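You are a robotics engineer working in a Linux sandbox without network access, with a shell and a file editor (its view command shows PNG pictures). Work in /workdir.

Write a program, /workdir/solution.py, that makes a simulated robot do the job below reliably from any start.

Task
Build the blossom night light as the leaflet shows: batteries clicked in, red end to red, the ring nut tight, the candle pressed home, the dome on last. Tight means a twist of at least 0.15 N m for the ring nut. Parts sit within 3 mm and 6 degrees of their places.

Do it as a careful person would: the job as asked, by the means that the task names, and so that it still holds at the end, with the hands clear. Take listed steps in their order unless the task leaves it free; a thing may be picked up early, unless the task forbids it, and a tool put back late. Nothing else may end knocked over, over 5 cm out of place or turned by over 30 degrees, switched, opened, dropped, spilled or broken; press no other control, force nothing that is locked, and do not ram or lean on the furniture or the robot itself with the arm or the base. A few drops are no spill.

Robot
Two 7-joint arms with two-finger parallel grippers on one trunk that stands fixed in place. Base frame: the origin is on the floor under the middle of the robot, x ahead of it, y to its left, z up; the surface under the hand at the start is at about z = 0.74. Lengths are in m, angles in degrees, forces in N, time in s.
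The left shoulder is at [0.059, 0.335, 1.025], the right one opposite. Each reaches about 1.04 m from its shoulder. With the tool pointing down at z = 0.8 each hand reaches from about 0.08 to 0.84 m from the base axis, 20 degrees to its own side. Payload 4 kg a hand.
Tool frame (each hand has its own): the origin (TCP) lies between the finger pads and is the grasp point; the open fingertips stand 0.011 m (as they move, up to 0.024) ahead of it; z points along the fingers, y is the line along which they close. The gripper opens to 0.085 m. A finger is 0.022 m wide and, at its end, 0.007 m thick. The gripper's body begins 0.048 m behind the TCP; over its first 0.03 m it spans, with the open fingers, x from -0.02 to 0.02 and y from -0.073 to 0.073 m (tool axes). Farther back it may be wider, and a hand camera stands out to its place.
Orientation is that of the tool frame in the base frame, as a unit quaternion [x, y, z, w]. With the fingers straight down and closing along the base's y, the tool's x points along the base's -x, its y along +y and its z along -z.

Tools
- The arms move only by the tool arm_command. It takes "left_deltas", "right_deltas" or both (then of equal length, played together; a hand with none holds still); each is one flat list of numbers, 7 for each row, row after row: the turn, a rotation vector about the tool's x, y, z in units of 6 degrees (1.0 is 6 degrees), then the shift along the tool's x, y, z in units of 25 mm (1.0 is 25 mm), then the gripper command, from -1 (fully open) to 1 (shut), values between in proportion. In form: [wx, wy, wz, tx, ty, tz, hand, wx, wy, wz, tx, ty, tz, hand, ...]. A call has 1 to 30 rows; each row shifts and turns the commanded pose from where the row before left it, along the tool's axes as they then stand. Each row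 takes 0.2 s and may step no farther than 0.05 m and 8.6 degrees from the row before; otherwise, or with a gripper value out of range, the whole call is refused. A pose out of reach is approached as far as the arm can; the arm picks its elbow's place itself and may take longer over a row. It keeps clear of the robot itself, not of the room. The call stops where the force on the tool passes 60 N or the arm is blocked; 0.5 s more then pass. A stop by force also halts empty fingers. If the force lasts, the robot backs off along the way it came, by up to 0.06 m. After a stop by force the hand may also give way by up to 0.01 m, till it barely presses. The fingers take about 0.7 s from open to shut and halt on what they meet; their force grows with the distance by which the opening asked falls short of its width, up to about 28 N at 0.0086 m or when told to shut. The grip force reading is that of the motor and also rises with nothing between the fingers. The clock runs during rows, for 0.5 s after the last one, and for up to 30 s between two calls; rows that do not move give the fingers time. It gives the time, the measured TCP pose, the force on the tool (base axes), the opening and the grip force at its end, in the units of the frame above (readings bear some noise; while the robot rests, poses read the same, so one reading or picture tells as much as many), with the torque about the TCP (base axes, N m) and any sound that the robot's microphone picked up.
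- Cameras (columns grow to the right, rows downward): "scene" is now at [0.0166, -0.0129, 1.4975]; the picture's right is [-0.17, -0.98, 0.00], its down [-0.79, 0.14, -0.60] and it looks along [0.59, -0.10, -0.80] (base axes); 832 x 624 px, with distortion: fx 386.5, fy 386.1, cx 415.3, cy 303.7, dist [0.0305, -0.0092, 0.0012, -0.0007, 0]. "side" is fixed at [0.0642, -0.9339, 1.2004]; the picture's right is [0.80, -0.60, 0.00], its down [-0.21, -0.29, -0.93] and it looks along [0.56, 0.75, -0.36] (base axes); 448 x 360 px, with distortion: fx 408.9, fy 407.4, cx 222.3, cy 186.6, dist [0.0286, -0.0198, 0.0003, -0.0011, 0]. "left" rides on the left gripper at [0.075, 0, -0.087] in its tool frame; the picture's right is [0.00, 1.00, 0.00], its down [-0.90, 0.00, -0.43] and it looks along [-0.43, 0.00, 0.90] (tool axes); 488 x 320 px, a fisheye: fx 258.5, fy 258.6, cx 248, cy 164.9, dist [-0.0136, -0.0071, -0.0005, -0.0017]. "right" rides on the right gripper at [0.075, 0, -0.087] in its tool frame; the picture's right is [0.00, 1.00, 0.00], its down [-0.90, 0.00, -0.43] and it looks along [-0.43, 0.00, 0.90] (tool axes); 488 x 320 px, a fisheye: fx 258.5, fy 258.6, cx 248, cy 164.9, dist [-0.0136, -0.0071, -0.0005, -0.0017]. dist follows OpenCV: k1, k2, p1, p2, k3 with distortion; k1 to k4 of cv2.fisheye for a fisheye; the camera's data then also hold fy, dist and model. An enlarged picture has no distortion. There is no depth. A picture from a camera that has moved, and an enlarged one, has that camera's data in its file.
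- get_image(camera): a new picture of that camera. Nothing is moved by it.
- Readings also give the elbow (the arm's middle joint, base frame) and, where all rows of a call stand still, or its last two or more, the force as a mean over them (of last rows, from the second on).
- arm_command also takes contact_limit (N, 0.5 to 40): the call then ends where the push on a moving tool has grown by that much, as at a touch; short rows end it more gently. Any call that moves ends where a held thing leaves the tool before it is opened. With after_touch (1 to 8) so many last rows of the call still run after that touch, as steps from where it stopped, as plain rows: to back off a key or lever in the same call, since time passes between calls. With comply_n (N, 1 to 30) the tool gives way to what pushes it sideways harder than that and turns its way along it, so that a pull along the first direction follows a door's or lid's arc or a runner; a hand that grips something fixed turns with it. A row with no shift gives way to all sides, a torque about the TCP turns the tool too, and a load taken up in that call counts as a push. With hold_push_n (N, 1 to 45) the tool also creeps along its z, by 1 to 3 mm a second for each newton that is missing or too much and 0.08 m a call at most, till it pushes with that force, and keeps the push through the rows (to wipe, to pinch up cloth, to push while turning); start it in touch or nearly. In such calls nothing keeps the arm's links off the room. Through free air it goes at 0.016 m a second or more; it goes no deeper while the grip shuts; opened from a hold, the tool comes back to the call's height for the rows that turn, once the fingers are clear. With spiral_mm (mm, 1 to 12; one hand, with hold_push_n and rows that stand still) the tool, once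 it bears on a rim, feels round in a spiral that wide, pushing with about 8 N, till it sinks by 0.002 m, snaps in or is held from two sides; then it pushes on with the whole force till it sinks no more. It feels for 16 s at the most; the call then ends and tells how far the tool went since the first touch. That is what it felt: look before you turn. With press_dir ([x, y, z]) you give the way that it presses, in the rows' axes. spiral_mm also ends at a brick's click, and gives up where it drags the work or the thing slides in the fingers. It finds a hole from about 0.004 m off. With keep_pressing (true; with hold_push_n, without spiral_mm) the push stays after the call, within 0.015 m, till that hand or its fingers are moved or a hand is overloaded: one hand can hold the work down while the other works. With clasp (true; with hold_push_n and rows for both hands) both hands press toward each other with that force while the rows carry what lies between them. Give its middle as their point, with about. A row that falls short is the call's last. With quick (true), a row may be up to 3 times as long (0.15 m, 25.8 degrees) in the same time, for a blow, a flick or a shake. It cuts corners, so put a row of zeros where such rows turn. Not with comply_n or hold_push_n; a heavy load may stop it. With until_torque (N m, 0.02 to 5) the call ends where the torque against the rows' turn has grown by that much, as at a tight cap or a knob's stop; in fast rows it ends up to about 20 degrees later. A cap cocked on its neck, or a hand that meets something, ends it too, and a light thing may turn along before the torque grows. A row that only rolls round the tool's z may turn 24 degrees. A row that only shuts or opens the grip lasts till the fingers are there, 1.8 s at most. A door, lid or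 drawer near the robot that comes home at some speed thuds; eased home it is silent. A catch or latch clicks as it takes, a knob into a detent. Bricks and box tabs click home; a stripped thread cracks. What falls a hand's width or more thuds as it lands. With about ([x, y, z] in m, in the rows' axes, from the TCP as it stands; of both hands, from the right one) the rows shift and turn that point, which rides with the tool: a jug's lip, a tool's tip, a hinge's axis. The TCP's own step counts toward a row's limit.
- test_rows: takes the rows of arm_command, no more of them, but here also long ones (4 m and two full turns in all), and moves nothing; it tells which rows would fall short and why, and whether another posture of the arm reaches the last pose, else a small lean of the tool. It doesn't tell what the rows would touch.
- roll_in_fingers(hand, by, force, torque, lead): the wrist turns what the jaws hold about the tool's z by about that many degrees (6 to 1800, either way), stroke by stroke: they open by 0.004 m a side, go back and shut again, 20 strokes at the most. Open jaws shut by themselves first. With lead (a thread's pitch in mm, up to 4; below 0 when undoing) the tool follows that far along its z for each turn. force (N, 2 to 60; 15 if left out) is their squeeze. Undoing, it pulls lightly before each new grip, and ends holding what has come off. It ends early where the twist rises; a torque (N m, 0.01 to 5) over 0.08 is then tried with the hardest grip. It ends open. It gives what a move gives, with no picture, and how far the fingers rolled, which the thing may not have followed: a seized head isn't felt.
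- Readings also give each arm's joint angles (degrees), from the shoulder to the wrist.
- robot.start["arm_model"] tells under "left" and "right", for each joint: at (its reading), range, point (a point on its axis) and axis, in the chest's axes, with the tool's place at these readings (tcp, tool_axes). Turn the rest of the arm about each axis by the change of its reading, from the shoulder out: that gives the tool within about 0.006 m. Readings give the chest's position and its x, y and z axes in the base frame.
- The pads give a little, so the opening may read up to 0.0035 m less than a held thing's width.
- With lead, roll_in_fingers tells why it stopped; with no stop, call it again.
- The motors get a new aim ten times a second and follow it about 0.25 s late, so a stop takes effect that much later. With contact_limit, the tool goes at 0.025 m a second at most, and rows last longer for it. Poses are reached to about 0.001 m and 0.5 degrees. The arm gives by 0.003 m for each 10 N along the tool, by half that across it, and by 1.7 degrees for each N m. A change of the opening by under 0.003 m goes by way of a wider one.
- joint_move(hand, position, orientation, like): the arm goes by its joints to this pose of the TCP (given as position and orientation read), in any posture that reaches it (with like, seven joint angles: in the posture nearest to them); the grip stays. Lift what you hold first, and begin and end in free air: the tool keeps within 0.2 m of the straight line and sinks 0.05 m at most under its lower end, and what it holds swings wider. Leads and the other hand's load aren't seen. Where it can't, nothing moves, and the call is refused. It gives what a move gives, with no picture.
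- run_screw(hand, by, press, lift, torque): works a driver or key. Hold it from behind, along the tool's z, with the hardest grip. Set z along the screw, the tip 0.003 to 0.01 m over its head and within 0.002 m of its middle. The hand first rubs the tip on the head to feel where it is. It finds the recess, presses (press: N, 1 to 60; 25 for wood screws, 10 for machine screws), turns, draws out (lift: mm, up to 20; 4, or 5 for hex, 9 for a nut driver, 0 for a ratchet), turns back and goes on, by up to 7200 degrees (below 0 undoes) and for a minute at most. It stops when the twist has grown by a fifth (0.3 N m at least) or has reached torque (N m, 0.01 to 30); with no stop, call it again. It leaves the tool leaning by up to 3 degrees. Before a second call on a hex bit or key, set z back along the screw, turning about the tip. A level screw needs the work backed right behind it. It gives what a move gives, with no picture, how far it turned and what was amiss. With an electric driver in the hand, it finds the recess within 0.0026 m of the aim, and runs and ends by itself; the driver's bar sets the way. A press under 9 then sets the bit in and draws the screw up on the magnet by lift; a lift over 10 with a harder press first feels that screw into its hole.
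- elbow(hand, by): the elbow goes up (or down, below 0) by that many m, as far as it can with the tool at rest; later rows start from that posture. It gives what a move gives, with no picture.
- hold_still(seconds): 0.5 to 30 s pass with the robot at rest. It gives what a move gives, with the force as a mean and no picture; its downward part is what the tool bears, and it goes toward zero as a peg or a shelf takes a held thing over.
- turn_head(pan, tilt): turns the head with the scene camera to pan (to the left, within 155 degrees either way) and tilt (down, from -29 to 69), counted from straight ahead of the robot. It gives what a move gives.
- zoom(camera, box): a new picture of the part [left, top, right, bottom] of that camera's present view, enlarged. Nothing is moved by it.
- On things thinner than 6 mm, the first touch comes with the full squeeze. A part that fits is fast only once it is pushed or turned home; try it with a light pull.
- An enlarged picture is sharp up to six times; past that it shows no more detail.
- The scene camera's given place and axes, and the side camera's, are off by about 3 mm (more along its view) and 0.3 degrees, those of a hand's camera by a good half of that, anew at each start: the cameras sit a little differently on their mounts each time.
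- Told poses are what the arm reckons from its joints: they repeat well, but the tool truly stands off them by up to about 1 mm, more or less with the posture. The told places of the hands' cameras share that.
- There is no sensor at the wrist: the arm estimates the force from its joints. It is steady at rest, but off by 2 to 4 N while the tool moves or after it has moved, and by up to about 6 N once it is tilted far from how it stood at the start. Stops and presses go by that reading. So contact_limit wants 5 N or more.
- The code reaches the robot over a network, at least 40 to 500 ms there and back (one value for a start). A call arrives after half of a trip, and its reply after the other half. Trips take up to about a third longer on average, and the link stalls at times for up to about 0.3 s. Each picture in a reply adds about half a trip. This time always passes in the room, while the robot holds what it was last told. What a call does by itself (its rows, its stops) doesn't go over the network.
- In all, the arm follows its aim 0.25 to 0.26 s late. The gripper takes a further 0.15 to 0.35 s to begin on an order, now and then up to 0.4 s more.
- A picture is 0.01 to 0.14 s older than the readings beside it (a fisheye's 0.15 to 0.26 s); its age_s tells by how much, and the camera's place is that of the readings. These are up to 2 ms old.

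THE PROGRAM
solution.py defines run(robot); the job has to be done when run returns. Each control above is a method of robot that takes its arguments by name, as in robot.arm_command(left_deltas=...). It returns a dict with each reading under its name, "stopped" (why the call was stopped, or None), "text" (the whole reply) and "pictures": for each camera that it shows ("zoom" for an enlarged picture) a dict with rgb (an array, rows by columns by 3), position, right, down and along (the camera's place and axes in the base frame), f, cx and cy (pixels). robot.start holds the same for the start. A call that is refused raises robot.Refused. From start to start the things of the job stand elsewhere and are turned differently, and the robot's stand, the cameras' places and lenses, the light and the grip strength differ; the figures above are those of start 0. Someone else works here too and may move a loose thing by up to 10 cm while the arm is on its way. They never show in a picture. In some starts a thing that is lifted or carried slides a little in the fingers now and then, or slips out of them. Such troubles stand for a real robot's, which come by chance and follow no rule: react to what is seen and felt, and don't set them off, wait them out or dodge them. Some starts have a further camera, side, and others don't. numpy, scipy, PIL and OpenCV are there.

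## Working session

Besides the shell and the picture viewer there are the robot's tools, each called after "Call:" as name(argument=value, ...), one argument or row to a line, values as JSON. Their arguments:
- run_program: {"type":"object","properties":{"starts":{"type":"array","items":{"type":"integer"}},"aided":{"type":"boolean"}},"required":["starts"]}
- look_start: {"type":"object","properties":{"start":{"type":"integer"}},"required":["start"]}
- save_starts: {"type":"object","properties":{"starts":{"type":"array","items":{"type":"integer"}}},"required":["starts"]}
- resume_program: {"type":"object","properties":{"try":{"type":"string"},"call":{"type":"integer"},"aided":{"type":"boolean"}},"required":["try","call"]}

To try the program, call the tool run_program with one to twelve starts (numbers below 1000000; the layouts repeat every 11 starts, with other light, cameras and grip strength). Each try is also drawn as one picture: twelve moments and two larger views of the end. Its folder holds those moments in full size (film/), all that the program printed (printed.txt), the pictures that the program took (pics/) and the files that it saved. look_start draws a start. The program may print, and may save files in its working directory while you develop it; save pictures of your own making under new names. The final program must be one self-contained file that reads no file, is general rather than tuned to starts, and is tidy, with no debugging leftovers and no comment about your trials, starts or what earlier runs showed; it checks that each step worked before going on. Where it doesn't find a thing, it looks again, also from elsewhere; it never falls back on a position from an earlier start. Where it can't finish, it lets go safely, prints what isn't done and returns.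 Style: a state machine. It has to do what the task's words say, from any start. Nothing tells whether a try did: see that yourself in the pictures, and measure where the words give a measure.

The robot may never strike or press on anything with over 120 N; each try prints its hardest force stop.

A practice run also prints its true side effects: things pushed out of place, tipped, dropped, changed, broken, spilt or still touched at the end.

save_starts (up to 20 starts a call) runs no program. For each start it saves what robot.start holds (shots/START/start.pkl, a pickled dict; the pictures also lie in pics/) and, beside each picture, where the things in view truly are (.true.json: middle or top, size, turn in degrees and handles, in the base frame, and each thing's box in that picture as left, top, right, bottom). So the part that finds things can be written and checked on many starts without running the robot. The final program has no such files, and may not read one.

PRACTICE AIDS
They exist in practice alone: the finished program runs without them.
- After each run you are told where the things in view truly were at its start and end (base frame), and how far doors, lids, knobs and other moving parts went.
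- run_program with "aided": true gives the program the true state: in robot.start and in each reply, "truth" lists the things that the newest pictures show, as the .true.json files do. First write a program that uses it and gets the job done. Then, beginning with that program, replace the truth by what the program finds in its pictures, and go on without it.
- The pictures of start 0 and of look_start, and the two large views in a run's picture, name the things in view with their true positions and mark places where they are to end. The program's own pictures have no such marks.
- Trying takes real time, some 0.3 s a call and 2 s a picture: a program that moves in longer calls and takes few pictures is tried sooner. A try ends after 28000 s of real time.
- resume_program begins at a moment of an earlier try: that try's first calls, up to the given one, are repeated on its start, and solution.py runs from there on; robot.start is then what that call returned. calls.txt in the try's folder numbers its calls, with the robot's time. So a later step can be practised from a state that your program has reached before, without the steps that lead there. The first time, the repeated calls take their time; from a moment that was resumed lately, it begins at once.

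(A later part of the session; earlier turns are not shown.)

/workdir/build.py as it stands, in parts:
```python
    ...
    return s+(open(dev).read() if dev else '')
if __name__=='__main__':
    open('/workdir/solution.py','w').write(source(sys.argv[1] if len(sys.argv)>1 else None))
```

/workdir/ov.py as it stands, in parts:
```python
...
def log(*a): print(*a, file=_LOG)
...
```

```bash
cd /workdir; cat > lg.sh <<'E'
#!/bin/bash
# lg.sh run from to
grep -v -e ' pic ' -e '^    fit' runs/$1/log.txt | sed -e 's/stopped in row \([0-9]*\) .*as much as was asked.*/TOUCH\1/' -e "s/{'contact_limit': \([0-9]*\)}/cl\1/" -e 's/  */ /g' -e 's/\.[0-9]\([] ]\)/\1/4g' | awk -v a="$2" -v b="$3" '/^ #/{n=substr($1,2)+0} n>=a&&n<=b' | cut -c1-${4:-190}
E
chmod +x lg.sh; ./lg.sh 014_start6 70 230
```

```text
 #71 127s l3 [610.4 -47.3 800.7] f177 l13 op13 F[-0 -1 1] j7 121/141 
 #72 129s l6 [610.0 -45.9 783.8] f178 l14 op13 F[-5 1 10] j7 119/140 cl14 
 #73 130s l1 [610.0 -46.4 784.0] f178 l14 op20 F[-0 -2 0] j7 119/140 
 #74 132s l6 [610.3 -45.9 847.4] f178 l14 op21 F[0 0 -0] j7 122/141 
lamp 0s base [611.1 -85.4 772.0] y-93 t0 h0 ERR [-1 1 0] true y-93 t0 | 
=== fit_battery at 132s call 75
=== fit_deck at 132s call 75
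plan deck [537 -387 740] t0 right c0.3 w32 take f45 l0 -> lamp f24 l0 0s
 #76 140s l30 [292.6 559.9 1049.4] f32 l1 op21 F[-2 1 2] j7 17/-4 
 #77 141s l1 [270.7 600.6 1048.6] f40 l0 op21 F[-0 1 1] j7 18/-6 
 #78 146s r18 [471.9 -380.4 851.1] f45 l0 op59 F[1 -1 1] j7 62/26 
 #80 148s r4 [536.8 -387.6 840.1] f45 l0 op59 F[-0 -2 1] j7 63/30 
measure 1s deck [536.3 -387.3 751.0] y-72 t0 h0 ERR [-0 1 0] true y-72 t0
plan deck [536 -387 740] t0 right c0.7 w32 take f60 l0 -> lamp f39 l0 0s
 #82 150s r5 [536.4 -386.7 810.7] f60 l0 op45 F[-1 -0 1] j7 74/42 
 #83 152s r2 [535.5 -387.3 775.1] f60 l0 op45 F[1 -0 -0] j7 75/40 cl8 
 #84 154s r1 [536.6 -387.3 775.7] f60 l0 op31 F[-1 -0 1] j7 75/41 
 #85 156s r5 [535.7 -387.3 820.7] f60 l0 op31 F[1 -1 0] j7 74/43 
load True deck [535.1 -387.6 795.5] y-72 t0 h-28 ERR [0 0 -0] true y-72 t0 in hand [-0 -0 36] [0.001 0.004 -1.000]
glance 0s base [611.1 -85.4 772.0] y-93 t0 h0 ERR [-1 1 0] true y-93 t0
 #88 160s r15 [612.5 -85.0 857.1] f39 l0 op31 F[1 -1 0] j7 23/1 
load True deck [611.5 -85.5 831.7] y-93 t0 h-118 ERR [-0 0 -0] true y-93 t0 in hand [-1 -0 36] [-0.001 0.008 -1.000]
 #90 161s r1 [611.4 -86.3 846.2] f39 l1 op31 F[0 0 1] j7 23/0 
 #91 163s r11 [611.6 -85.4 839.9] f39 l1 op31 F[1 -3 2] j7 23/0 cl6 TOUCH4
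 #92 171s r2 [615.0 -82.4 805.3] f39 l0 op30 F[2 -2 1] j7 24/1 {'hold_push_n': 10, 'spiral_mm': 4} stopped in row 2 (right hand): it sank and bears again, or is held from two sides; the comm
 #93 172s r1 [615.0 -82.4 805.2] f39 l0 op38 F[1 -1 1] j7 24/1 
 #94 174s r6 [615.5 -82.9 885.5] f39 l0 op38 F[1 -2 1] j7 22/3 
lamp 0s base [614.1 -81.4 772.0] y-94 t0 h0 ERR [-0 1 0] true y-93 t0 | deck [614 -81 781] y-94 t0 h0 ERR [0 1 0] true y-95 t0
=== fit_nut at 174s call 95
plan nut [475 298 740] t0 left c0.3 w32 take f-75 l0 -> lamp f-75 l0 0s
 #96 179s r21 [269.5 -599.7 1049.0] f-40 l0 op38 F[2 -1 3] j7 19/-6 
 #97 185s l20 [410.9 304.5 841.5] f-75 l0 op60 F[2 0 0] j7 57/39 
 #99 186s l4 [473.4 298.5 831.8] f-75 l0 op60 F[-0 0 2] j7 57/43 
measure 0s nut [474.0 299.4 743.1] y0 t0 h0 ERR [-1 2 -1] true y153 t0
plan nut [474 299 738] t0 left c0.4 w32 take f-90 l0 -> lamp f-90 l0 0s
 #101 188s l5 [475.1 299.2 800.0] f-90 l0 op45 F[-2 0 -0] j7 66/54 
 #102 190s l2 [473.5 299.7 765.3] f-90 l0 op45 F[1 1 2] j7 66/51 cl8 
 #103 192s l1 [473.6 299.7 765.5] f-90 l0 op31 F[1 -0 2] j7 66/51 
 #104 194s l5 [473.3 299.6 810.3] f-90 l0 op31 F[-1 -1 1] j7 68/56 
load True nut [472.8 299.8 786.8] y-0 t4 h-95 ERR [-1 2 -3] true y153 t0 in hand [-0 0 29] [0.079 0.006 -0.997]
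 #106 198s l16 [615.9 -79.7 864.5] f-90 l4 op31 F[0 1 -2] j7 49/48 
lamp 0s base [615.0 -81.6 772.0] y-94 t0 h0 ERR [0 1 0] true y-93 t0 | deck [615 -81 781] y-94 t0 h0 ERR [1 1 0] true y-95 t0
load True nut [615.3 -81.5 842.8] y-0 t1 h58 ERR [-0 2 -3] true y159 t4 in hand [-0 0 27] [0.058 -0.000 -0.998]
 #108 199s l2 [614.8 -79.5 837.5] f-90 l3 op31 F[-1 -2 -0] j7 48/47 
 #109 201s l4 [616.1 -80.5 828.7] f-90 l3 op31 F[-1 0 1] j7 48/47 cl6 TOUCH4
 #110 204s l2 [614.9 -79.6 820.5] f-90 l4 op31 F[0 1 1] j7 48/47 {'hold_push_n': 10, 'spiral_mm': 3} stopped in row 2 (left hand): it sank and bears again, or is held from two sides; the com
 #111 205s l1 [614.9 -79.6 820.5] f-90 l4 op45 F[0 1 -0] j7 48/47 
=== tighten at 205s call 111
 #112 212s l27 [271.1 599.3 1049.1] f40 l0 op45 F[1 -0 1] j7 14/-6 
 #113 216s r21 [615.7 -81.6 880.8] f-40 l0 op45 F[0 -1 1] j7 -54/-77 
lamp 0s base [614.0 -82.3 772.0] y-94 t0 h0 ERR [-1 0 0] true y-93 t0 | deck [614 -82 781] y-94 t0 h0 ERR [-1 1 0] true y-94 t0
 #115 218s r3 [613.2 -83.1 822.4] f-40 l0 op45 F[2 0 3] j7 -53/-78 
 #116 222s r10 [614.1 -82.5 822.9] f170 l0 op45 F[-1 -1 2] j7 116/132 
 #117 223s r1 [614.0 -83.1 822.8] f170 l0 op31 F[1 0 2] j7 116/132 
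 #118 224s r1 [614.0 -83.1 822.7] f170 l0 op31 F[1 -0 3] j7 116/132 
 #119 229s r14 [613.9 -83.4 821.0] f-130 l0 op31 F[2 -4 2] j7 -122/-169 
lamp 0s base [614.2 -82.0 772.0] y-95 t0 h0 ERR [-0 1 0] true y-93 t0 | deck [614 -82 781] y-95 t0 h0 ERR [0 1 0] true y-95 t0
 #121 231s r1 [614.2 -82.7 820.0] f-130 l0 op45 F[2 0 1] j7 -123/-169 
 #122 232s r1 [613.3 -81.9 821.2] f-130 l0 op45 F[1 -2 2] j7 -123/-169 
 #123 236s r12 [613.4 -81.9 821.2] f140 l0 op45 F[0 -2 3] j7 88/102 
 #124 238s r1 [613.6 -81.5 822.2] f140 l0 op31 F[1 -1 3] j7 88/102 
 #125 239s r1 [613.6 -81.5 822.2] f140 l0 op31 F[0 -1 5] j7 88/102 
 #126 244s r14 [613.4 -82.1 820.6] f-160 l0 op31 F[-2 -2 6] j7 -147/162 
lamp 0s base [613.9 -81.3 772.0] y-95 t0 h0 ERR [-0 0 0] true y-94 t0 | deck [613 -81 781] y-95 t0 h0 ERR [-0 0 0] true y-95 t0
 #128 246s r1 [613.4 -82.2 820.6] f-160 l0 op45 F[1 -0 2] j7 -147/162 
 #129 246s r1 [614.6 -81.6 818.3] f-160 l0 op45 F[-1 -0 2] j7 -147/162 
 #130 251s r14 [614.9 -81.4 818.5] f140 l0 op45 F[0 0 2] j7 85/101 
 #131 253s r1 [614.5 -81.8 818.2] f140 l0 op31 F[-1 -1 3] j7 85/101 
 #132 254s r1 [614.5 -81.7 818.2] f140 l0 op31 F[-1 -3 5] j7 85/101 
 #133 256s r6 [614.9 -81.5 817.5] f20 l0 op31 F[1 -4 4] j7 9/-19 
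lamp 0s base [613.8 -80.9 772.0] y-95 t0 h0 ERR [-0 1 0] true y-94 t0 | deck [613 -80 781] y-95 t0 h0 ERR [-0 1 0] true y-95 t0
 #135 257s r1 [614.7 -81.5 817.3] f5 l0 op31 F[4 -1 4] j7 -1/-34 
lamp 0s base [613.6 -80.8 772.0] y-95 t0 h0 ERR [-0 1 0] true y-94 t0 | deck [613 -80 781] y-95 t0 h0 ERR [-0 1 0] true y-95 t0
 #137 258s r1 [614.4 -81.5 817.2] f-10 l0 op31 F[3 -3 4] j7 -10/-49 
lamp 0s base [613.4 -80.8 772.0] y-95 t0 h0 ERR [-0 1 0] true y-94 t0 | deck [613 -80 781] y-95 t0 h0 ERR [-0 1 0] true y-95 t0
 #139 259s r1 [614.1 -81.4 817.4] f-25 l0 op31 F[1 -3 5] j7 -21/-64 
lamp 0s base [613.0 -80.5 772.0] y-95 t0 h0 ERR [-1 0 0] true y-94 t0 | deck [613 -80 781] y-95 t0 h0 ERR [-0 0 0] true y-95 t0
 #141 260s r1 [613.9 -81.3 817.3] f-40 l0 op31 F[-0 -2 5] j7 -32/-79 
lamp 0s base [613.0 -80.2 772.0] y-95 t0 h0 ERR [-1 0 0] true y-94 t0 | deck [613 -80 781] y-95 t0 h0 ERR [0 0 0] true y-95 t0
 #143 262s r1 [613.9 -81.4 817.3] f-55 l0 op31 F[1 -3 4] j7 -45/-94 
lamp 0s base [613.1 -80.3 772.0] y-95 t0 h0 ERR [-0 0 0] true y-94 t0 | deck [613 -80 781] y-95 t0 h0 ERR [0 0 0] true y-95 t0
 #145 263s r1 [613.8 -81.4 817.2] f-70 l0 op31 F[-1 -2 5] j7 -59/-108 
lamp 0s base [613.0 -80.4 772.0] y-95 t0 h0 ERR [-1 0 0] true y-94 t0 | deck [613 -80 781] y-95 t0 h0 ERR [-0 0 0] true y-95 t0
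 #147 264s r1 [613.7 -81.4 817.1] f-85 l0 op31 F[2 -3 4] j7 -73/-123 
lamp 0s base [613.0 -80.5 772.0] y-94 t0 h0 ERR [-1 0 0] true y-94 t0 | deck [613 -80 781] y-94 t0 h0 ERR [0 0 0] true y-95 t0
 #149 265s r1 [613.6 -81.5 817.0] f-100 l0 op31 F[1 -2 4] j7 -87/-138 
lamp 0s base [613.1 -80.6 772.0] y-94 t0 h0 ERR [-0 0 0] true y-94 t0 | deck [613 -80 781] y-94 t0 h0 ERR [0 0 0] true y-95 t0
 #151 266s r1 [613.6 -81.4 816.9] f-115 l0 op31 F[0 -2 5] j7 -102/-154 
lamp 0s base [613.1 -80.5 772.0] y-95 t0 h0 ERR [-0 0 0] true y-94 t0 | deck [613 -80 781] y-95 t0 h0 ERR [0 0 0] true y-95 t0
 #153 267s r1 [613.5 -81.4 816.9] f-130 l0 op31 F[-2 -1 8] j7 -116/-168 
lamp 0s base [613.0 -80.6 772.0] y-95 t0 h0 ERR [-1 0 0] true y-94 t0 | deck [613 -80 781] y-95 t0 h0 ERR [-0 0 0] true y-95 t0
 #155 268s r1 [613.4 -81.2 816.7] f-145 l0 op31 F[-1 -2 5] j7 -130/177 
lamp 0s base [613.1 -80.7 772.0] y-95 t0 h0 ERR [-0 0 0] true y-94 t0 | deck [613 -80 781] y-95 t0 h0 ERR [0 0 0] true y-95 t0
 #157 270s r1 [613.4 -81.2 816.7] f-160 l0 op31 F[-4 -3 6] j7 -145/162 
lamp 0s base [613.0 -80.6 772.0] y-95 t0 h0 ERR [-1 0 0] true y-94 t0 | deck [613 -80 781] y-95 t0 h0 ERR [-0 0 0] true y-95 t0
 #159 272s r1 [613.3 -81.2 816.5] f-160 l0 op45 F[-1 -1 1] j7 -145/162 
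 #160 272s r1 [613.6 -80.3 817.8] f-160 l0 op45 F[0 -1 2] j7 -145/161 
 #161 278s r14 [614.2 -80.9 818.3] f140 l0 op45 F[0 -2 3] j7 85/101 
 #162 279s r1 [613.4 -80.7 818.0] f140 l0 op31 F[0 -1 1] j7 85/101 
 #163 280s r1 [613.4 -80.7 818.0] f140 l0 op31 F[-1 -2 5] j7 85/101 
 #164 281s r1 [613.5 -80.6 817.9] f125 l0 op31 F[-0 -2 7] j7 74/86 
lamp 0s base [612.8 -80.4 772.0] y-95 t0 h0 ERR [-1 0 0] true y-94 t0 | deck [612 -80 781] y-95 t0 h0 ERR [-0 0 0] true y-95 t0
 #166 282s r1 [613.6 -80.6 817.8] f110 l0 op31 F[-0 -2 5] j7 64/71 
lamp 0s base [612.7 -80.4 772.0] y-95 t0 h0 ERR [-1 0 0] true y-94 t0 | deck [612 -80 781] y-95 t0 h0 ERR [-0 0 0] true y-95 t0
 #168 283s r1 [613.8 -80.5 817.7] f95 l0 op31 F[-2 -0 5] j7 55/56 
lamp 0s base [612.9 -80.4 772.0] y-95 t0 h0 ERR [-1 0 0] true y-94 t0 | deck [612 -80 781] y-95 t0 h0 ERR [-0 0 0] true y-95 t0
 #170 284s r1 [613.9 -80.5 817.5] f80 l0 op31 F[-2 -3 6] j7 46/41 
lamp 0s base [613.0 -80.2 772.0] y-95 t0 h0 ERR [-1 0 0] true y-94 t0 | deck [613 -80 781] y-95 t0 h0 ERR [-0 0 0] true y-95 t0
 #172 285s r1 [614.0 -80.4 817.5] f65 l0 op31 F[-3 -2 6] j7 38/26 
lamp 0s base [612.9 -80.4 772.0] y-94 t0 h0 ERR [-1 0 0] true y-94 t0 | deck [612 -80 781] y-94 t0 h0 ERR [-0 0 0] true y-95 t0
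 #174 286s r1 [614.1 -80.5 817.3] f50 l0 op31 F[-3 -2 6] j7 29/11 
lamp 0s base [613.2 -80.1 772.0] y-95 t0 h0 ERR [-0 0 0] true y-94 t0 | deck [613 -80 781] y-95 t0 h0 ERR [0 0 0] true y-95 t0
 #176 288s r1 [614.2 -80.6 817.2] f35 l0 op30 F[-2 -2 6] j7 20/-4 
lamp 0s base [613.0 -80.2 772.0] y-95 t0 h0 ERR [-1 0 0] true y-94 t0 | deck [613 -80 781] y-95 t0 h0 ERR [0 0 0] true y-95 t0
 #178 289s r1 [614.3 -80.7 817.2] f20 l0 op30 F[-2 -2 5] j7 11/-19 
lamp 0s base [613.2 -80.2 772.0] y-95 t0 h0 ERR [-0 0 0] true y-94 t0 | deck [613 -80 781] y-95 t0 h0 ERR [0 0 0] true y-95 t0
 #180 290s r1 [614.3 -80.8 817.1] f5 l1 op30 F[1 -2 4] j7 2/-34 
lamp 0s base [613.2 -80.1 772.0] y-95 t0 h0 ERR [-0 0 0] true y-94 t0 | deck [613 -80 781] y-95 t0 h0 ERR [0 0 0] true y-95 t0
 #182 291s r1 [614.3 -80.9 817.0] f-10 l1 op30 F[-0 -1 4] j7 -8/-49 
lamp 0s base [613.2 -79.9 772.0] y-95 t0 h0 ERR [-0 1 0] true y-94 t0 | deck [613 -79 781] y-95 t0 h0 ERR [0 1 0] true y-95 t0
 #184 292s r1 [614.3 -81.2 817.1] f-25 l1 op30 F[-2 -2 6] j7 -18/-64 
lamp 0s base [613.0 -80.0 772.0] y-95 t0 h0 ERR [-1 1 0] true y-94 t0 | deck [613 -80 781] y-95 t0 h0 ERR [0 1 0] true y-95 t0
 #186 293s r1 [614.5 -81.3 817.1] f-40 l0 op30 F[-3 -2 4] j7 -30/-79 
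lamp 0s base [613.3 -79.9 772.0] y-95 t0 h0 ERR [-0 1 0] true y-94 t0 | deck [613 -79 781] y-95 t0 h0 ERR [-0 1 0] true y-95 t0
 #188 295s r1 [614.2 -80.1 816.5] f-55 l1 op31 F[1 -2 4] j7 -43/-94 
lamp 0s base [613.8 -79.0 772.0] y-100 t0 h0 ERR [-0 1 0] true y-99 t0 | deck [613 -79 781] y-100 t0 h0 ERR [-0 1 0] true y-101 t0
 #190 296s r1 [614.0 -80.0 815.9] f-69 l1 op31 F[-0 0 4] j7 -57/-109 
lamp 0s base [613.5 -78.6 772.0] y-108 t0 h0 ERR [-0 0 0] true y-107 t0 | deck [613 -78 781] y-108 t0 h0 ERR [-0 0 0] true y-109 t0
 #192 297s r1 [614.0 -80.7 815.0] f-70 l0 op45 F[-0 -0 1] j7 -58/-109 
 #193 299s r6 [613.8 -80.6 874.8] f-70 l0 op45 F[1 -1 1] j7 -60/-108 
=== fit_candle at 299s call 193
plan candle [562 228 748] t0 left c0.0 w21 take f-45 l0 -> lamp f-60 l0 0s
 #194 304s r22 [270.3 -600.9 1050.7] f-40 l0 op45 F[-0 -1 1] j7 30/-5 
 #195 309s l18 [498.5 241.5 890.8] f-45 l0 op60 F[1 1 2] j7 26/12 
 #197 311s l4 [561.0 229.2 879.1] f-45 l0 op60 F[-1 0 -0] j7 27/15 
measure 0s candle [557.0 227.1 789.9] y0 t0 h0 ERR [-2 1 -1] true y90 t0
plan candle [557 227 747] t0 left c0.0 w21 take f-60 l0 -> lamp f-75 l0 0s
 #199 313s l5 [556.7 227.1 848.3] f-60 l0 op35 F[-0 0 0] j7 38/28 
 #200 315s l2 [556.9 226.9 813.4] f-60 l0 op35 F[1 0 1] j7 38/27 cl8 
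 #201 316s l1 [556.9 227.1 813.7] f-60 l0 op20 F[0 0 0] j7 38/26 
 #202 318s l5 [558.1 227.0 859.0] f-60 l0 op20 F[-1 0 1] j7 39/29 
load True candle [553.4 229.7 832.0] y0 t7 h-30 ERR [-5 4 -4] true y90 t0 in hand [-9 5 69] [0.120 -0.059 -0.991]
 #204 321s l12 [613.7 -80.4 900.2] f-75 l8 op20 F[-1 0 -1] j7 32/29 
 #205 322s l1 [614.7 -79.7 903.9] f-75 l8 op20 F[-2 -0 -2] j7 32/30 
lamp 0s base [612.8 -77.9 772.0] y-109 t0 h0 ERR [-1 2 0] true y-108 t0 | deck [612 -77 781] y-109 t0 h0 ERR [-1 2 0] true y-109 t0
load True candle [616.0 -80.8 877.3] y-14 t8 h132 ERR [-1 3 -4] true y75 t8 in hand [-1 0 69] [-0.012 0.006 -1.000]
 #207 323s l2 [614.4 -80.0 878.4] f-75 l1 op20 F[-0 -1 1] j7 35/33 
 #208 325s l5 [614.4 -79.6 863.1] f-75 l1 op20 F[1 -0 1] j7 34/32 cl6 TOUCH5
 #209 326s l2 [614.3 -79.5 861.8] f-75 l1 op20 F[-2 2 11] j7 34/32 {'hold_push_n': 16} 
!!! Hitch('the candle does not snap home')
=== recover at 326s call 209
 #210 328s l5 [613.4 -79.6 912.8] f-75 l1 op20 F[1 -0 0] j7 36/34 
 #211 334s l28 [270.0 600.1 1051.0] f40 l0 op20 F[1 0 0] j7 15/-6 
survey 4s boards {'rack': ('[700.7 146.7 740.0]', 90.0), 'rest': ('[559 136 740]', 90.3), 'leaflet': ('[826 -100 740]', -0.0)} 
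 dome [737.1 -362.5 817.5] y0 t0 h0 ERR [0 1 0] true y-87 t0 s1.00 
 yellow [422.0 118.4 765.5] y0 t0 h0 ERR [-1 1 -0] true y147 t0 s0.88 
 pink [767.3 295.6 765.5] y0 t0 h0 ERR [0 1 -0] true y146 t0 s0.86 
 pink [843.6 171.5 765.5] y0 t0 h0 ERR [0 1 -0] true y39 t0 s0.85 
 yellow [750.7 -16.8 765.5] y0 t0 h0 ERR [-0 1 -0] true y-31 t0 s0.85 
 leaf [641.3 213.4 762.0] y106 t0 h0 ERR [3 2 0] true y-135 t0 s0.76 
 leaf [483.7 -56.1 762.0] y12 t0 h0 ERR [2 0 0] true y13 t0 s0.76 
 leaf [781.3 165.0 762.0] y32 t0 h0 ERR [4 2 0] true y-85 t0 s0.64 
 leaf [699.3 -230.6 762.0] y73 t0 h0 ERR [4 0 0] true y-49 t0 s0.61 
 base [612.0 -77.9 772.0] y-108 t0 h0 ERR [-0 1 0] true y-108 t0 s1.00
=== fit_candle at 334s call 217
 #218 346s l29 [613.9 -81.2 903.4] f-75 l1 op20 F[-0 0 1] j7 35/33 
lamp 0s base [612.5 -78.2 772.0] y-109 t0 h0 ERR [0 0 0] true y-108 t0 | deck [612 -78 781] y-109 t0 h0 ERR [0 0 0] true y-109 t0
load True candle [613.3 -79.0 876.6] y-14 t1 h-93 ERR [-0 3 -5] true y76 t2 in hand [-2 -0 69] [0.010 0.011 -1.000]
 #220 347s l2 [612.7 -79.5 878.7] f-75 l1 op20 F[2 0 0] j7 35/33 
 #221 348s l5 [613.5 -80.0 869.1] f-75 l1 op20 F[-2 0 2] j7 35/32 cl6 TOUCH5
 #222 350s l2 [613.6 -80.1 869.0] f-75 l1 op20 F[-3 1 12] j7 35/32 {'hold_push_n': 16} 
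!!! Hitch('the candle does not snap home')
=== finish at 350s call 222
 #223 355s l22 [340.9 330.7 830.9] f-75 l1 op20 F[-0 -0 1] j7 64/37 
 #224 355s l1 [341.8 328.3 837.7] f-75 l1 op20 F[1 -0 0] j7 66/40 
 #225 358s l3 [340.1 328.5 805.7] f-75 l1 op20 F[0 1 3] j7 62/31 cl6 TOUCH3
 #226 359s l1 [340.9 328.5 805.9] f-75 l1 op27 F[0 -0 0] j7 62/32 
 #227 361s l5 [341.0 328.3 865.6] f-75 l1 op27 F[1 0 -0] j7 68/45 
 #228 366s l18 [271.9 599.2 1049.7] f40 l0 op27 F[-1 0 2] j7 13/-6 
```

```bash
cd /workdir; ls runs/014_start6 runs/014_start6/pics | head -30 | tr '\n' ' '; du -sh runs/014_start6; df -h . | tail -1; sed -i "s/ -e 's\/\\\\.\[0-9\].*4g'//" lg.sh; cat lg.sh; grep -n -B12 -A3 '!!!' runs/014_start1/log.txt | grep -v -e ' pic ' | cut -c1-200 | head -40; grep -e measure -e 'NO PLAN' -e '^plan' runs/014_start7/log.txt runs/014_start3/log.txt -h
```

```text
runs/014_start6: calls.txt film film.png log.txt pics printed.txt solution.py  runs/014_start6/pics: 000_left.json 000_left.png 000_right.json 000_right.png 000_scene.json 000_scene.png 000_side.json 000_side.png 005_scene.json 005_scene.png 006_zoom.json 006_zoom.png 007_zoom.json 007_zoom.png 008_zoom.json 008_zoom.png 009_zoom.json 009_zoom.png 010_zoom.json 010_zoom.png 37M	runs/014_start6
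/dev/vda        252G  1.8G   80G   3% /
#!/bin/bash
# lg.sh run from to
grep -v -e ' pic ' -e '^    fit' runs/$1/log.txt | sed -e 's/stopped in row \([0-9]*\) .*as much as was asked.*/TOUCH\1/' -e "s/{'contact_limit': \([0-9]*\)}/cl\1/" -e 's/  */ /g' | awk -v a="$2" -v b="$3" '/^ #/{n=substr($1,2)+0} n>=a&&n<=b' | cut -c1-${4:-190}
151-  #70 124s r8 [404.9 -298.4 850.6] f30 l0 op60.0 F[1 -1 0] j7 -3/-7   
153-  #72 126s r4 [469.1 -293.3 841.2] f30 l0 op60.0 F[1 -0 -1] j7 -3/-2   
155-    fit deck 0.98
156-    fit deck marks 0.73
157-measure 1s deck [469.4 -293.6 751.0] y163.0 t0.0 h0 ERR [-0.6 -0.6 0.0] true y163 t0
158-plan deck [469 -294 740] t0 right c0.6 w32 take f30 l0 -> lamp  f136 l0 0s
159-  #74 128s r4 [468.7 -293.2 810.0] f30 l0 op46.1 F[-1 -0 -0] j7 -5/-5   
160-  #75 130s r2 [470.0 -293.4 775.6] f30 l0 op46.1 F[1 -1 -0] j7 -8/-10 {'contact_limit': 8}  
161-  #76 132s r1 [469.7 -293.4 775.6] f30 l0 op31.3 F[2 -1 -0] j7 -8/-10   
162-  #77 133s r5 [470.6 -293.9 821.3] f30 l0 op0.0 F[1 -1 -1] j7 -4/-4  stopped in row 5 (right hand): the held thing left the tool; the commanded pose is now the measured one 
163:!!! Hitch('the deck left the fingers')
164-=== recover at 133s call 77
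165-  #78 135s r5 [470.1 -293.7 881.4] f30 l0 op0.0 F[0 -2 0] j7 1/0   
166-  #79 139s r17 [269.8 -600.8 1049.5] f-40 l0 op0.0 F[1 -1 0] j7 10/-6   
--
208-    fit deck 0.85
209-load True deck [582.1 -40.5 829.1] y-92.9 t0.3 h-71 ERR [0.1 0.5 -0.9] true y-93 t0 in hand [0.6 0.2 38.0] [-0.006 0.002 -1.000]
210-  #98 164s r1 [582.5 -43.0 848.5] f154 l0 op31.9 F[1 1 -0] j7 93/110   
211-  #99 166s r11 [582.4 -43.0 841.3] f154 l0 op31.9 F[1 -0 1] j7 92/110 {'contact_limit': 6} stopped in row 4 (right hand): the force on the tool changed by as much as was asked; the commanded pose 
212-  #100 173s r2 [585.9 -44.7 806.8] f154 l0 op31.9 F[1 -1 -1] j7 92/110 {'hold_push_n': 10, 'spiral_mm': 4} stopped in row 2 (right hand): it sank and bears again, or is held from two sides; the co
213-  #101 174s r1 [585.9 -44.6 806.8] f154 l0 op39.1 F[1 -1 -1] j7 92/110   
214-  #102 176s r6 [585.8 -44.1 886.9] f154 l0 op39.1 F[2 -1 -1] j7 95/112   
216-    fit deck marks 0.87
217-lamp 0s base [585.0 -44.5 772.0] y-90.0 t0.0 h0 ERR [-1.0 0.5 0.0] true y-90 t0 | deck [585.0 -44.5 781.0] y-90.0 t0.0 h0 ERR [-1.0 -0.5 0.0] true y-90 t0
218-=== fit_nut at 176s call 103
219-NO PLAN nut [517.0 175.7 746.0] 1s
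220:!!! Hitch('no hand can get at the part')
221-=== recover at 176s call 103
222-  #104 178s r1 [585.8 -44.3 886.9] f154 l0 op46.1 F[2 -1 -1] j7 95/112   
223-  #105 180s r6 [585.2 -43.7 947.1] f154 l0 op46.1 F[2 -1 -2] j7 98/113   
--
234-   pink [615.9 101.3 773.5] y0.0 t0.0 h0 ERR [-0.1 1.3 -0.5] true y43 t0 s0.88 
235-   yellow [436.9 368.1 765.5] y0.0 t0.0 h0 ERR [-1.1 1.1 -0.5] true y118 t0 s0.87 
236-   pink [827.7 227.3 765.5] y0.0 t0.0 h0 ERR [0.7 1.3 -0.5] true y166 t0 s0.85 
237-   candle [516.7 288.3 790.5] y0.0 t0.0 h0 ERR [1.7 3.3 -0.5] true y90 t0 s0.76 
238-   leaf [777.4 288.6 762.0] y44.1 t0.0 h0 ERR [4.4 3.6 0.0] true y170 t0 s0.64 
239-   leaf [688.1 229.8 770.0] y32.3 t0.0 h0 ERR [4.1 2.8 -0.0] true y-90 t0 s0.61 
240-   nut [516.7 175.6 751.5] y0.0 t0.0 h0 ERR [1.7 2.6 0.5] true y-29 t0 s0.61 
241-   leaf [728.4 -133.3 762.0] y19.9 t0.0 h0 ERR [5.4 -0.3 0.0] true y28 t0 s0.60 
242-   leaf [723.5 46.5 762.0] y114.1 t0.0 h0 ERR [4.5 1.5 0.0] true y-7 t0 s0.59 
plan battery [792 86 747] t90 left c2.4 w14 take f-60 l16 -> room  f180 l16 0s
measure 0s battery [794.5 87.4 746.7] y-64.5 t85.4 h-65 ERR [0.5 2.4 -0.3] true y-153 t0
plan battery [795 87 747] t85 left c2.2 w14 take f-65 l16 -> room  f-180 l11 0s
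plan battery [340 -30 747] t90 right c2.7 w14 take f180 l0 -> lamp ('battery', 1) f-3 l10 0s
measure 0s battery [338.4 -29.4 746.3] y179.1 t87.0 h179 ERR [1.4 0.6 -0.7] true y89 t0
plan battery [338 -29 746] t87 right c3.3 w14 take f179 l0 -> lamp ('battery', 1) f-2 l12 0s
NO PLAN battery [849.9 65.5 747.0] 0s
NO PLAN battery [850.0 65.6 747.0] 0s
plan battery [781 -5 747] t90 left c5.4 w14 take f-39 l16 -> room  f180 l16 0s
measure 0s battery [782.5 -4.0 742.5] y-73.5 t88.2 h-74 ERR [-0.5 2.0 -4.5] true y-163 t0
NO PLAN battery [782.5 -4.0 742.5] 0s
NO PLAN battery [782.5 -4.0 742.5] 0s
plan battery [624 241 747] t90 left c5.7 w14 take f-60 l0 -> lamp ('battery', 0) f-176 l12 0s
measure 0s battery [624.9 242.8 744.7] y93.4 t81.2 h93 ERR [-1.1 0.8 -2.3] true y3 t0
plan battery [625 243 745] t81 left c8.2 w14 take f-57 l16 -> lamp ('battery', 0) f-174 l14 0s
```

```bash
cd /workdir; grep -n 'pic' runs/014_start6/log.txt | sed -n '20,24p;72,77p' | tr '\n' ' '; python3 - <<'E'
import cv2,numpy as np,glob
def im(r,n): return cv2.imread(glob.glob(f'runs/{r}/pics/{n:03d}_*.png')[0])
a=[im('014_start6',n) for n in (35,42,44,197,199,204,207,108)]
a=[cv2.resize(x,(400,400)) for x in a]
cv2.imwrite('v/a.png',np.vstack([np.hstack(a[:4]),np.hstack(a[4:])]))
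E
```

```text
84:  #34 pic right 86:  #36 pic right 94:  #41 pic right 98:  #43 pic right 107:  #48 pic right 366:  #196 pic left 368:  #198 pic left 376:  #203 pic left 381:  #206 pic left 393:  #212 pic scene 394:  #213 pic scene Traceback (most recent call last):
  File "<stdin>", line 3, in <module>
  File "<stdin>", line 2, in im
IndexError: list index out of range
```

View /workdir/v/a.png

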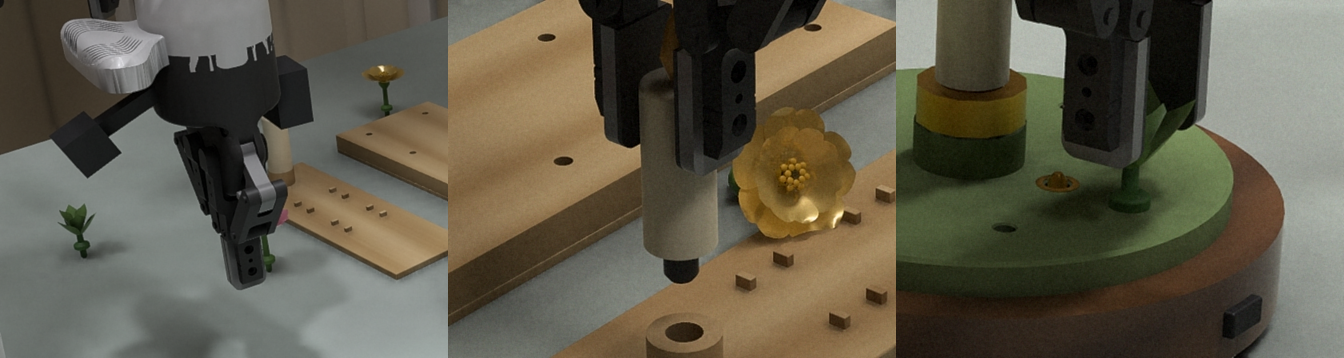

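```bash
cd /workdir; ls runs/014_start6/pics | grep png | tr '\n' ' ' | sed 's/_zoom.png//g'; grep ' pic ' runs/014_start6/log.txt | awk '{printf "%s ",$1}'; cat runs/014_start6/pics/006_zoom.json | head -c 600
```

```text
000_left.png 000_right.png 000_scene.png 000_side.png 005_scene.png 006 007 008 009 010 011 014 016 019 025 027 030 033 034 035 036 037 038 042 044 050 053 059 063 066 072 075 081 087 093 098 100 106 107 110 117 121 123 128 131 139 146 154 162 164 166 168 170 172 174 176 179 181 183 185 187 195 197 199 201 203 205 207 209 211 213 215 217 220 222 227 230 235 238 245 246 247 248 249 250 253 #4 #5 #6 #7 #8 #9 #10 #12 #14 #16 #20 #22 #24 #26 #27 #28 #29 #30 #31 #34 #36 #41 #43 #48 #51 #53 #58 #60 #65 #70 #75 #79 #81 #86 #87 #89 #95 #98 #100 #105 #107 #114 #120 #127 #134 #136 #138 #140 #142 #144 #146 #148 #150 #152 #154 #156 #158 #165 #167 #169 #171 #173 #175 #177 #179 #181 #183 #185 #187 #189 #191 #196 #198 #203 #206 #212 #213 #214 #215 #216 #217 #219 {"position": [0.0179, -0.004, 1.4979], "right": [-0.0539, -0.9985, 0.0], "down": [-0.7981, 0.0431, -0.601], "along": [0.6001, -0.0324, -0.7993], "f": 1706.2, "cx": 1106.9, "cy": 512.6, "age_s": 0.018}
```

```bash
cd /workdir; cat > pic.py <<'E'
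"""pic.py out cols size run:call ..."""
import cv2,numpy as np,glob,re,sys
def path(run,call):
    calls=[int(m) for m in re.findall(r'#(\d+) pic',open(f'/workdir/runs/{run}/log.txt').read())]
    fs=sorted((f for f in glob.glob(f'/workdir/runs/{run}/pics/*.png') if '/000_' not in f),key=lambda f:int(f.split('/')[-1].split('_')[0]))
    return fs[calls.index(call)]
def sheet(ims,cols,size,out):
    ims=[cv2.resize(x,(size,size*x.shape[0]//x.shape[1]),interpolation=cv2.INTER_AREA) for x in ims]
    h=max(x.shape[0] for x in ims); ims=[np.pad(x,((0,h-x.shape[0]),(0,0),(0,0))) for x in ims]
    while len(ims)%cols: ims.append(ims[0]*0)
    cv2.imwrite(out,np.vstack([np.hstack(ims[i:i+cols]) for i in range(0,len(ims),cols)]))
if __name__=='__main__':
    ims=[];run=None
    for a in sys.argv[4:]:
        if ':' in a: run,a=a.split(':')
        ims.append(cv2.imread(path(run,int(a))))
    sheet(ims,int(sys.argv[2]),int(sys.argv[3]),sys.argv[1])
E
python3 pic.py v/a.png 4 380 014_start6:34 41 43 196 198 203 206 107
```

```text
(no output)
```

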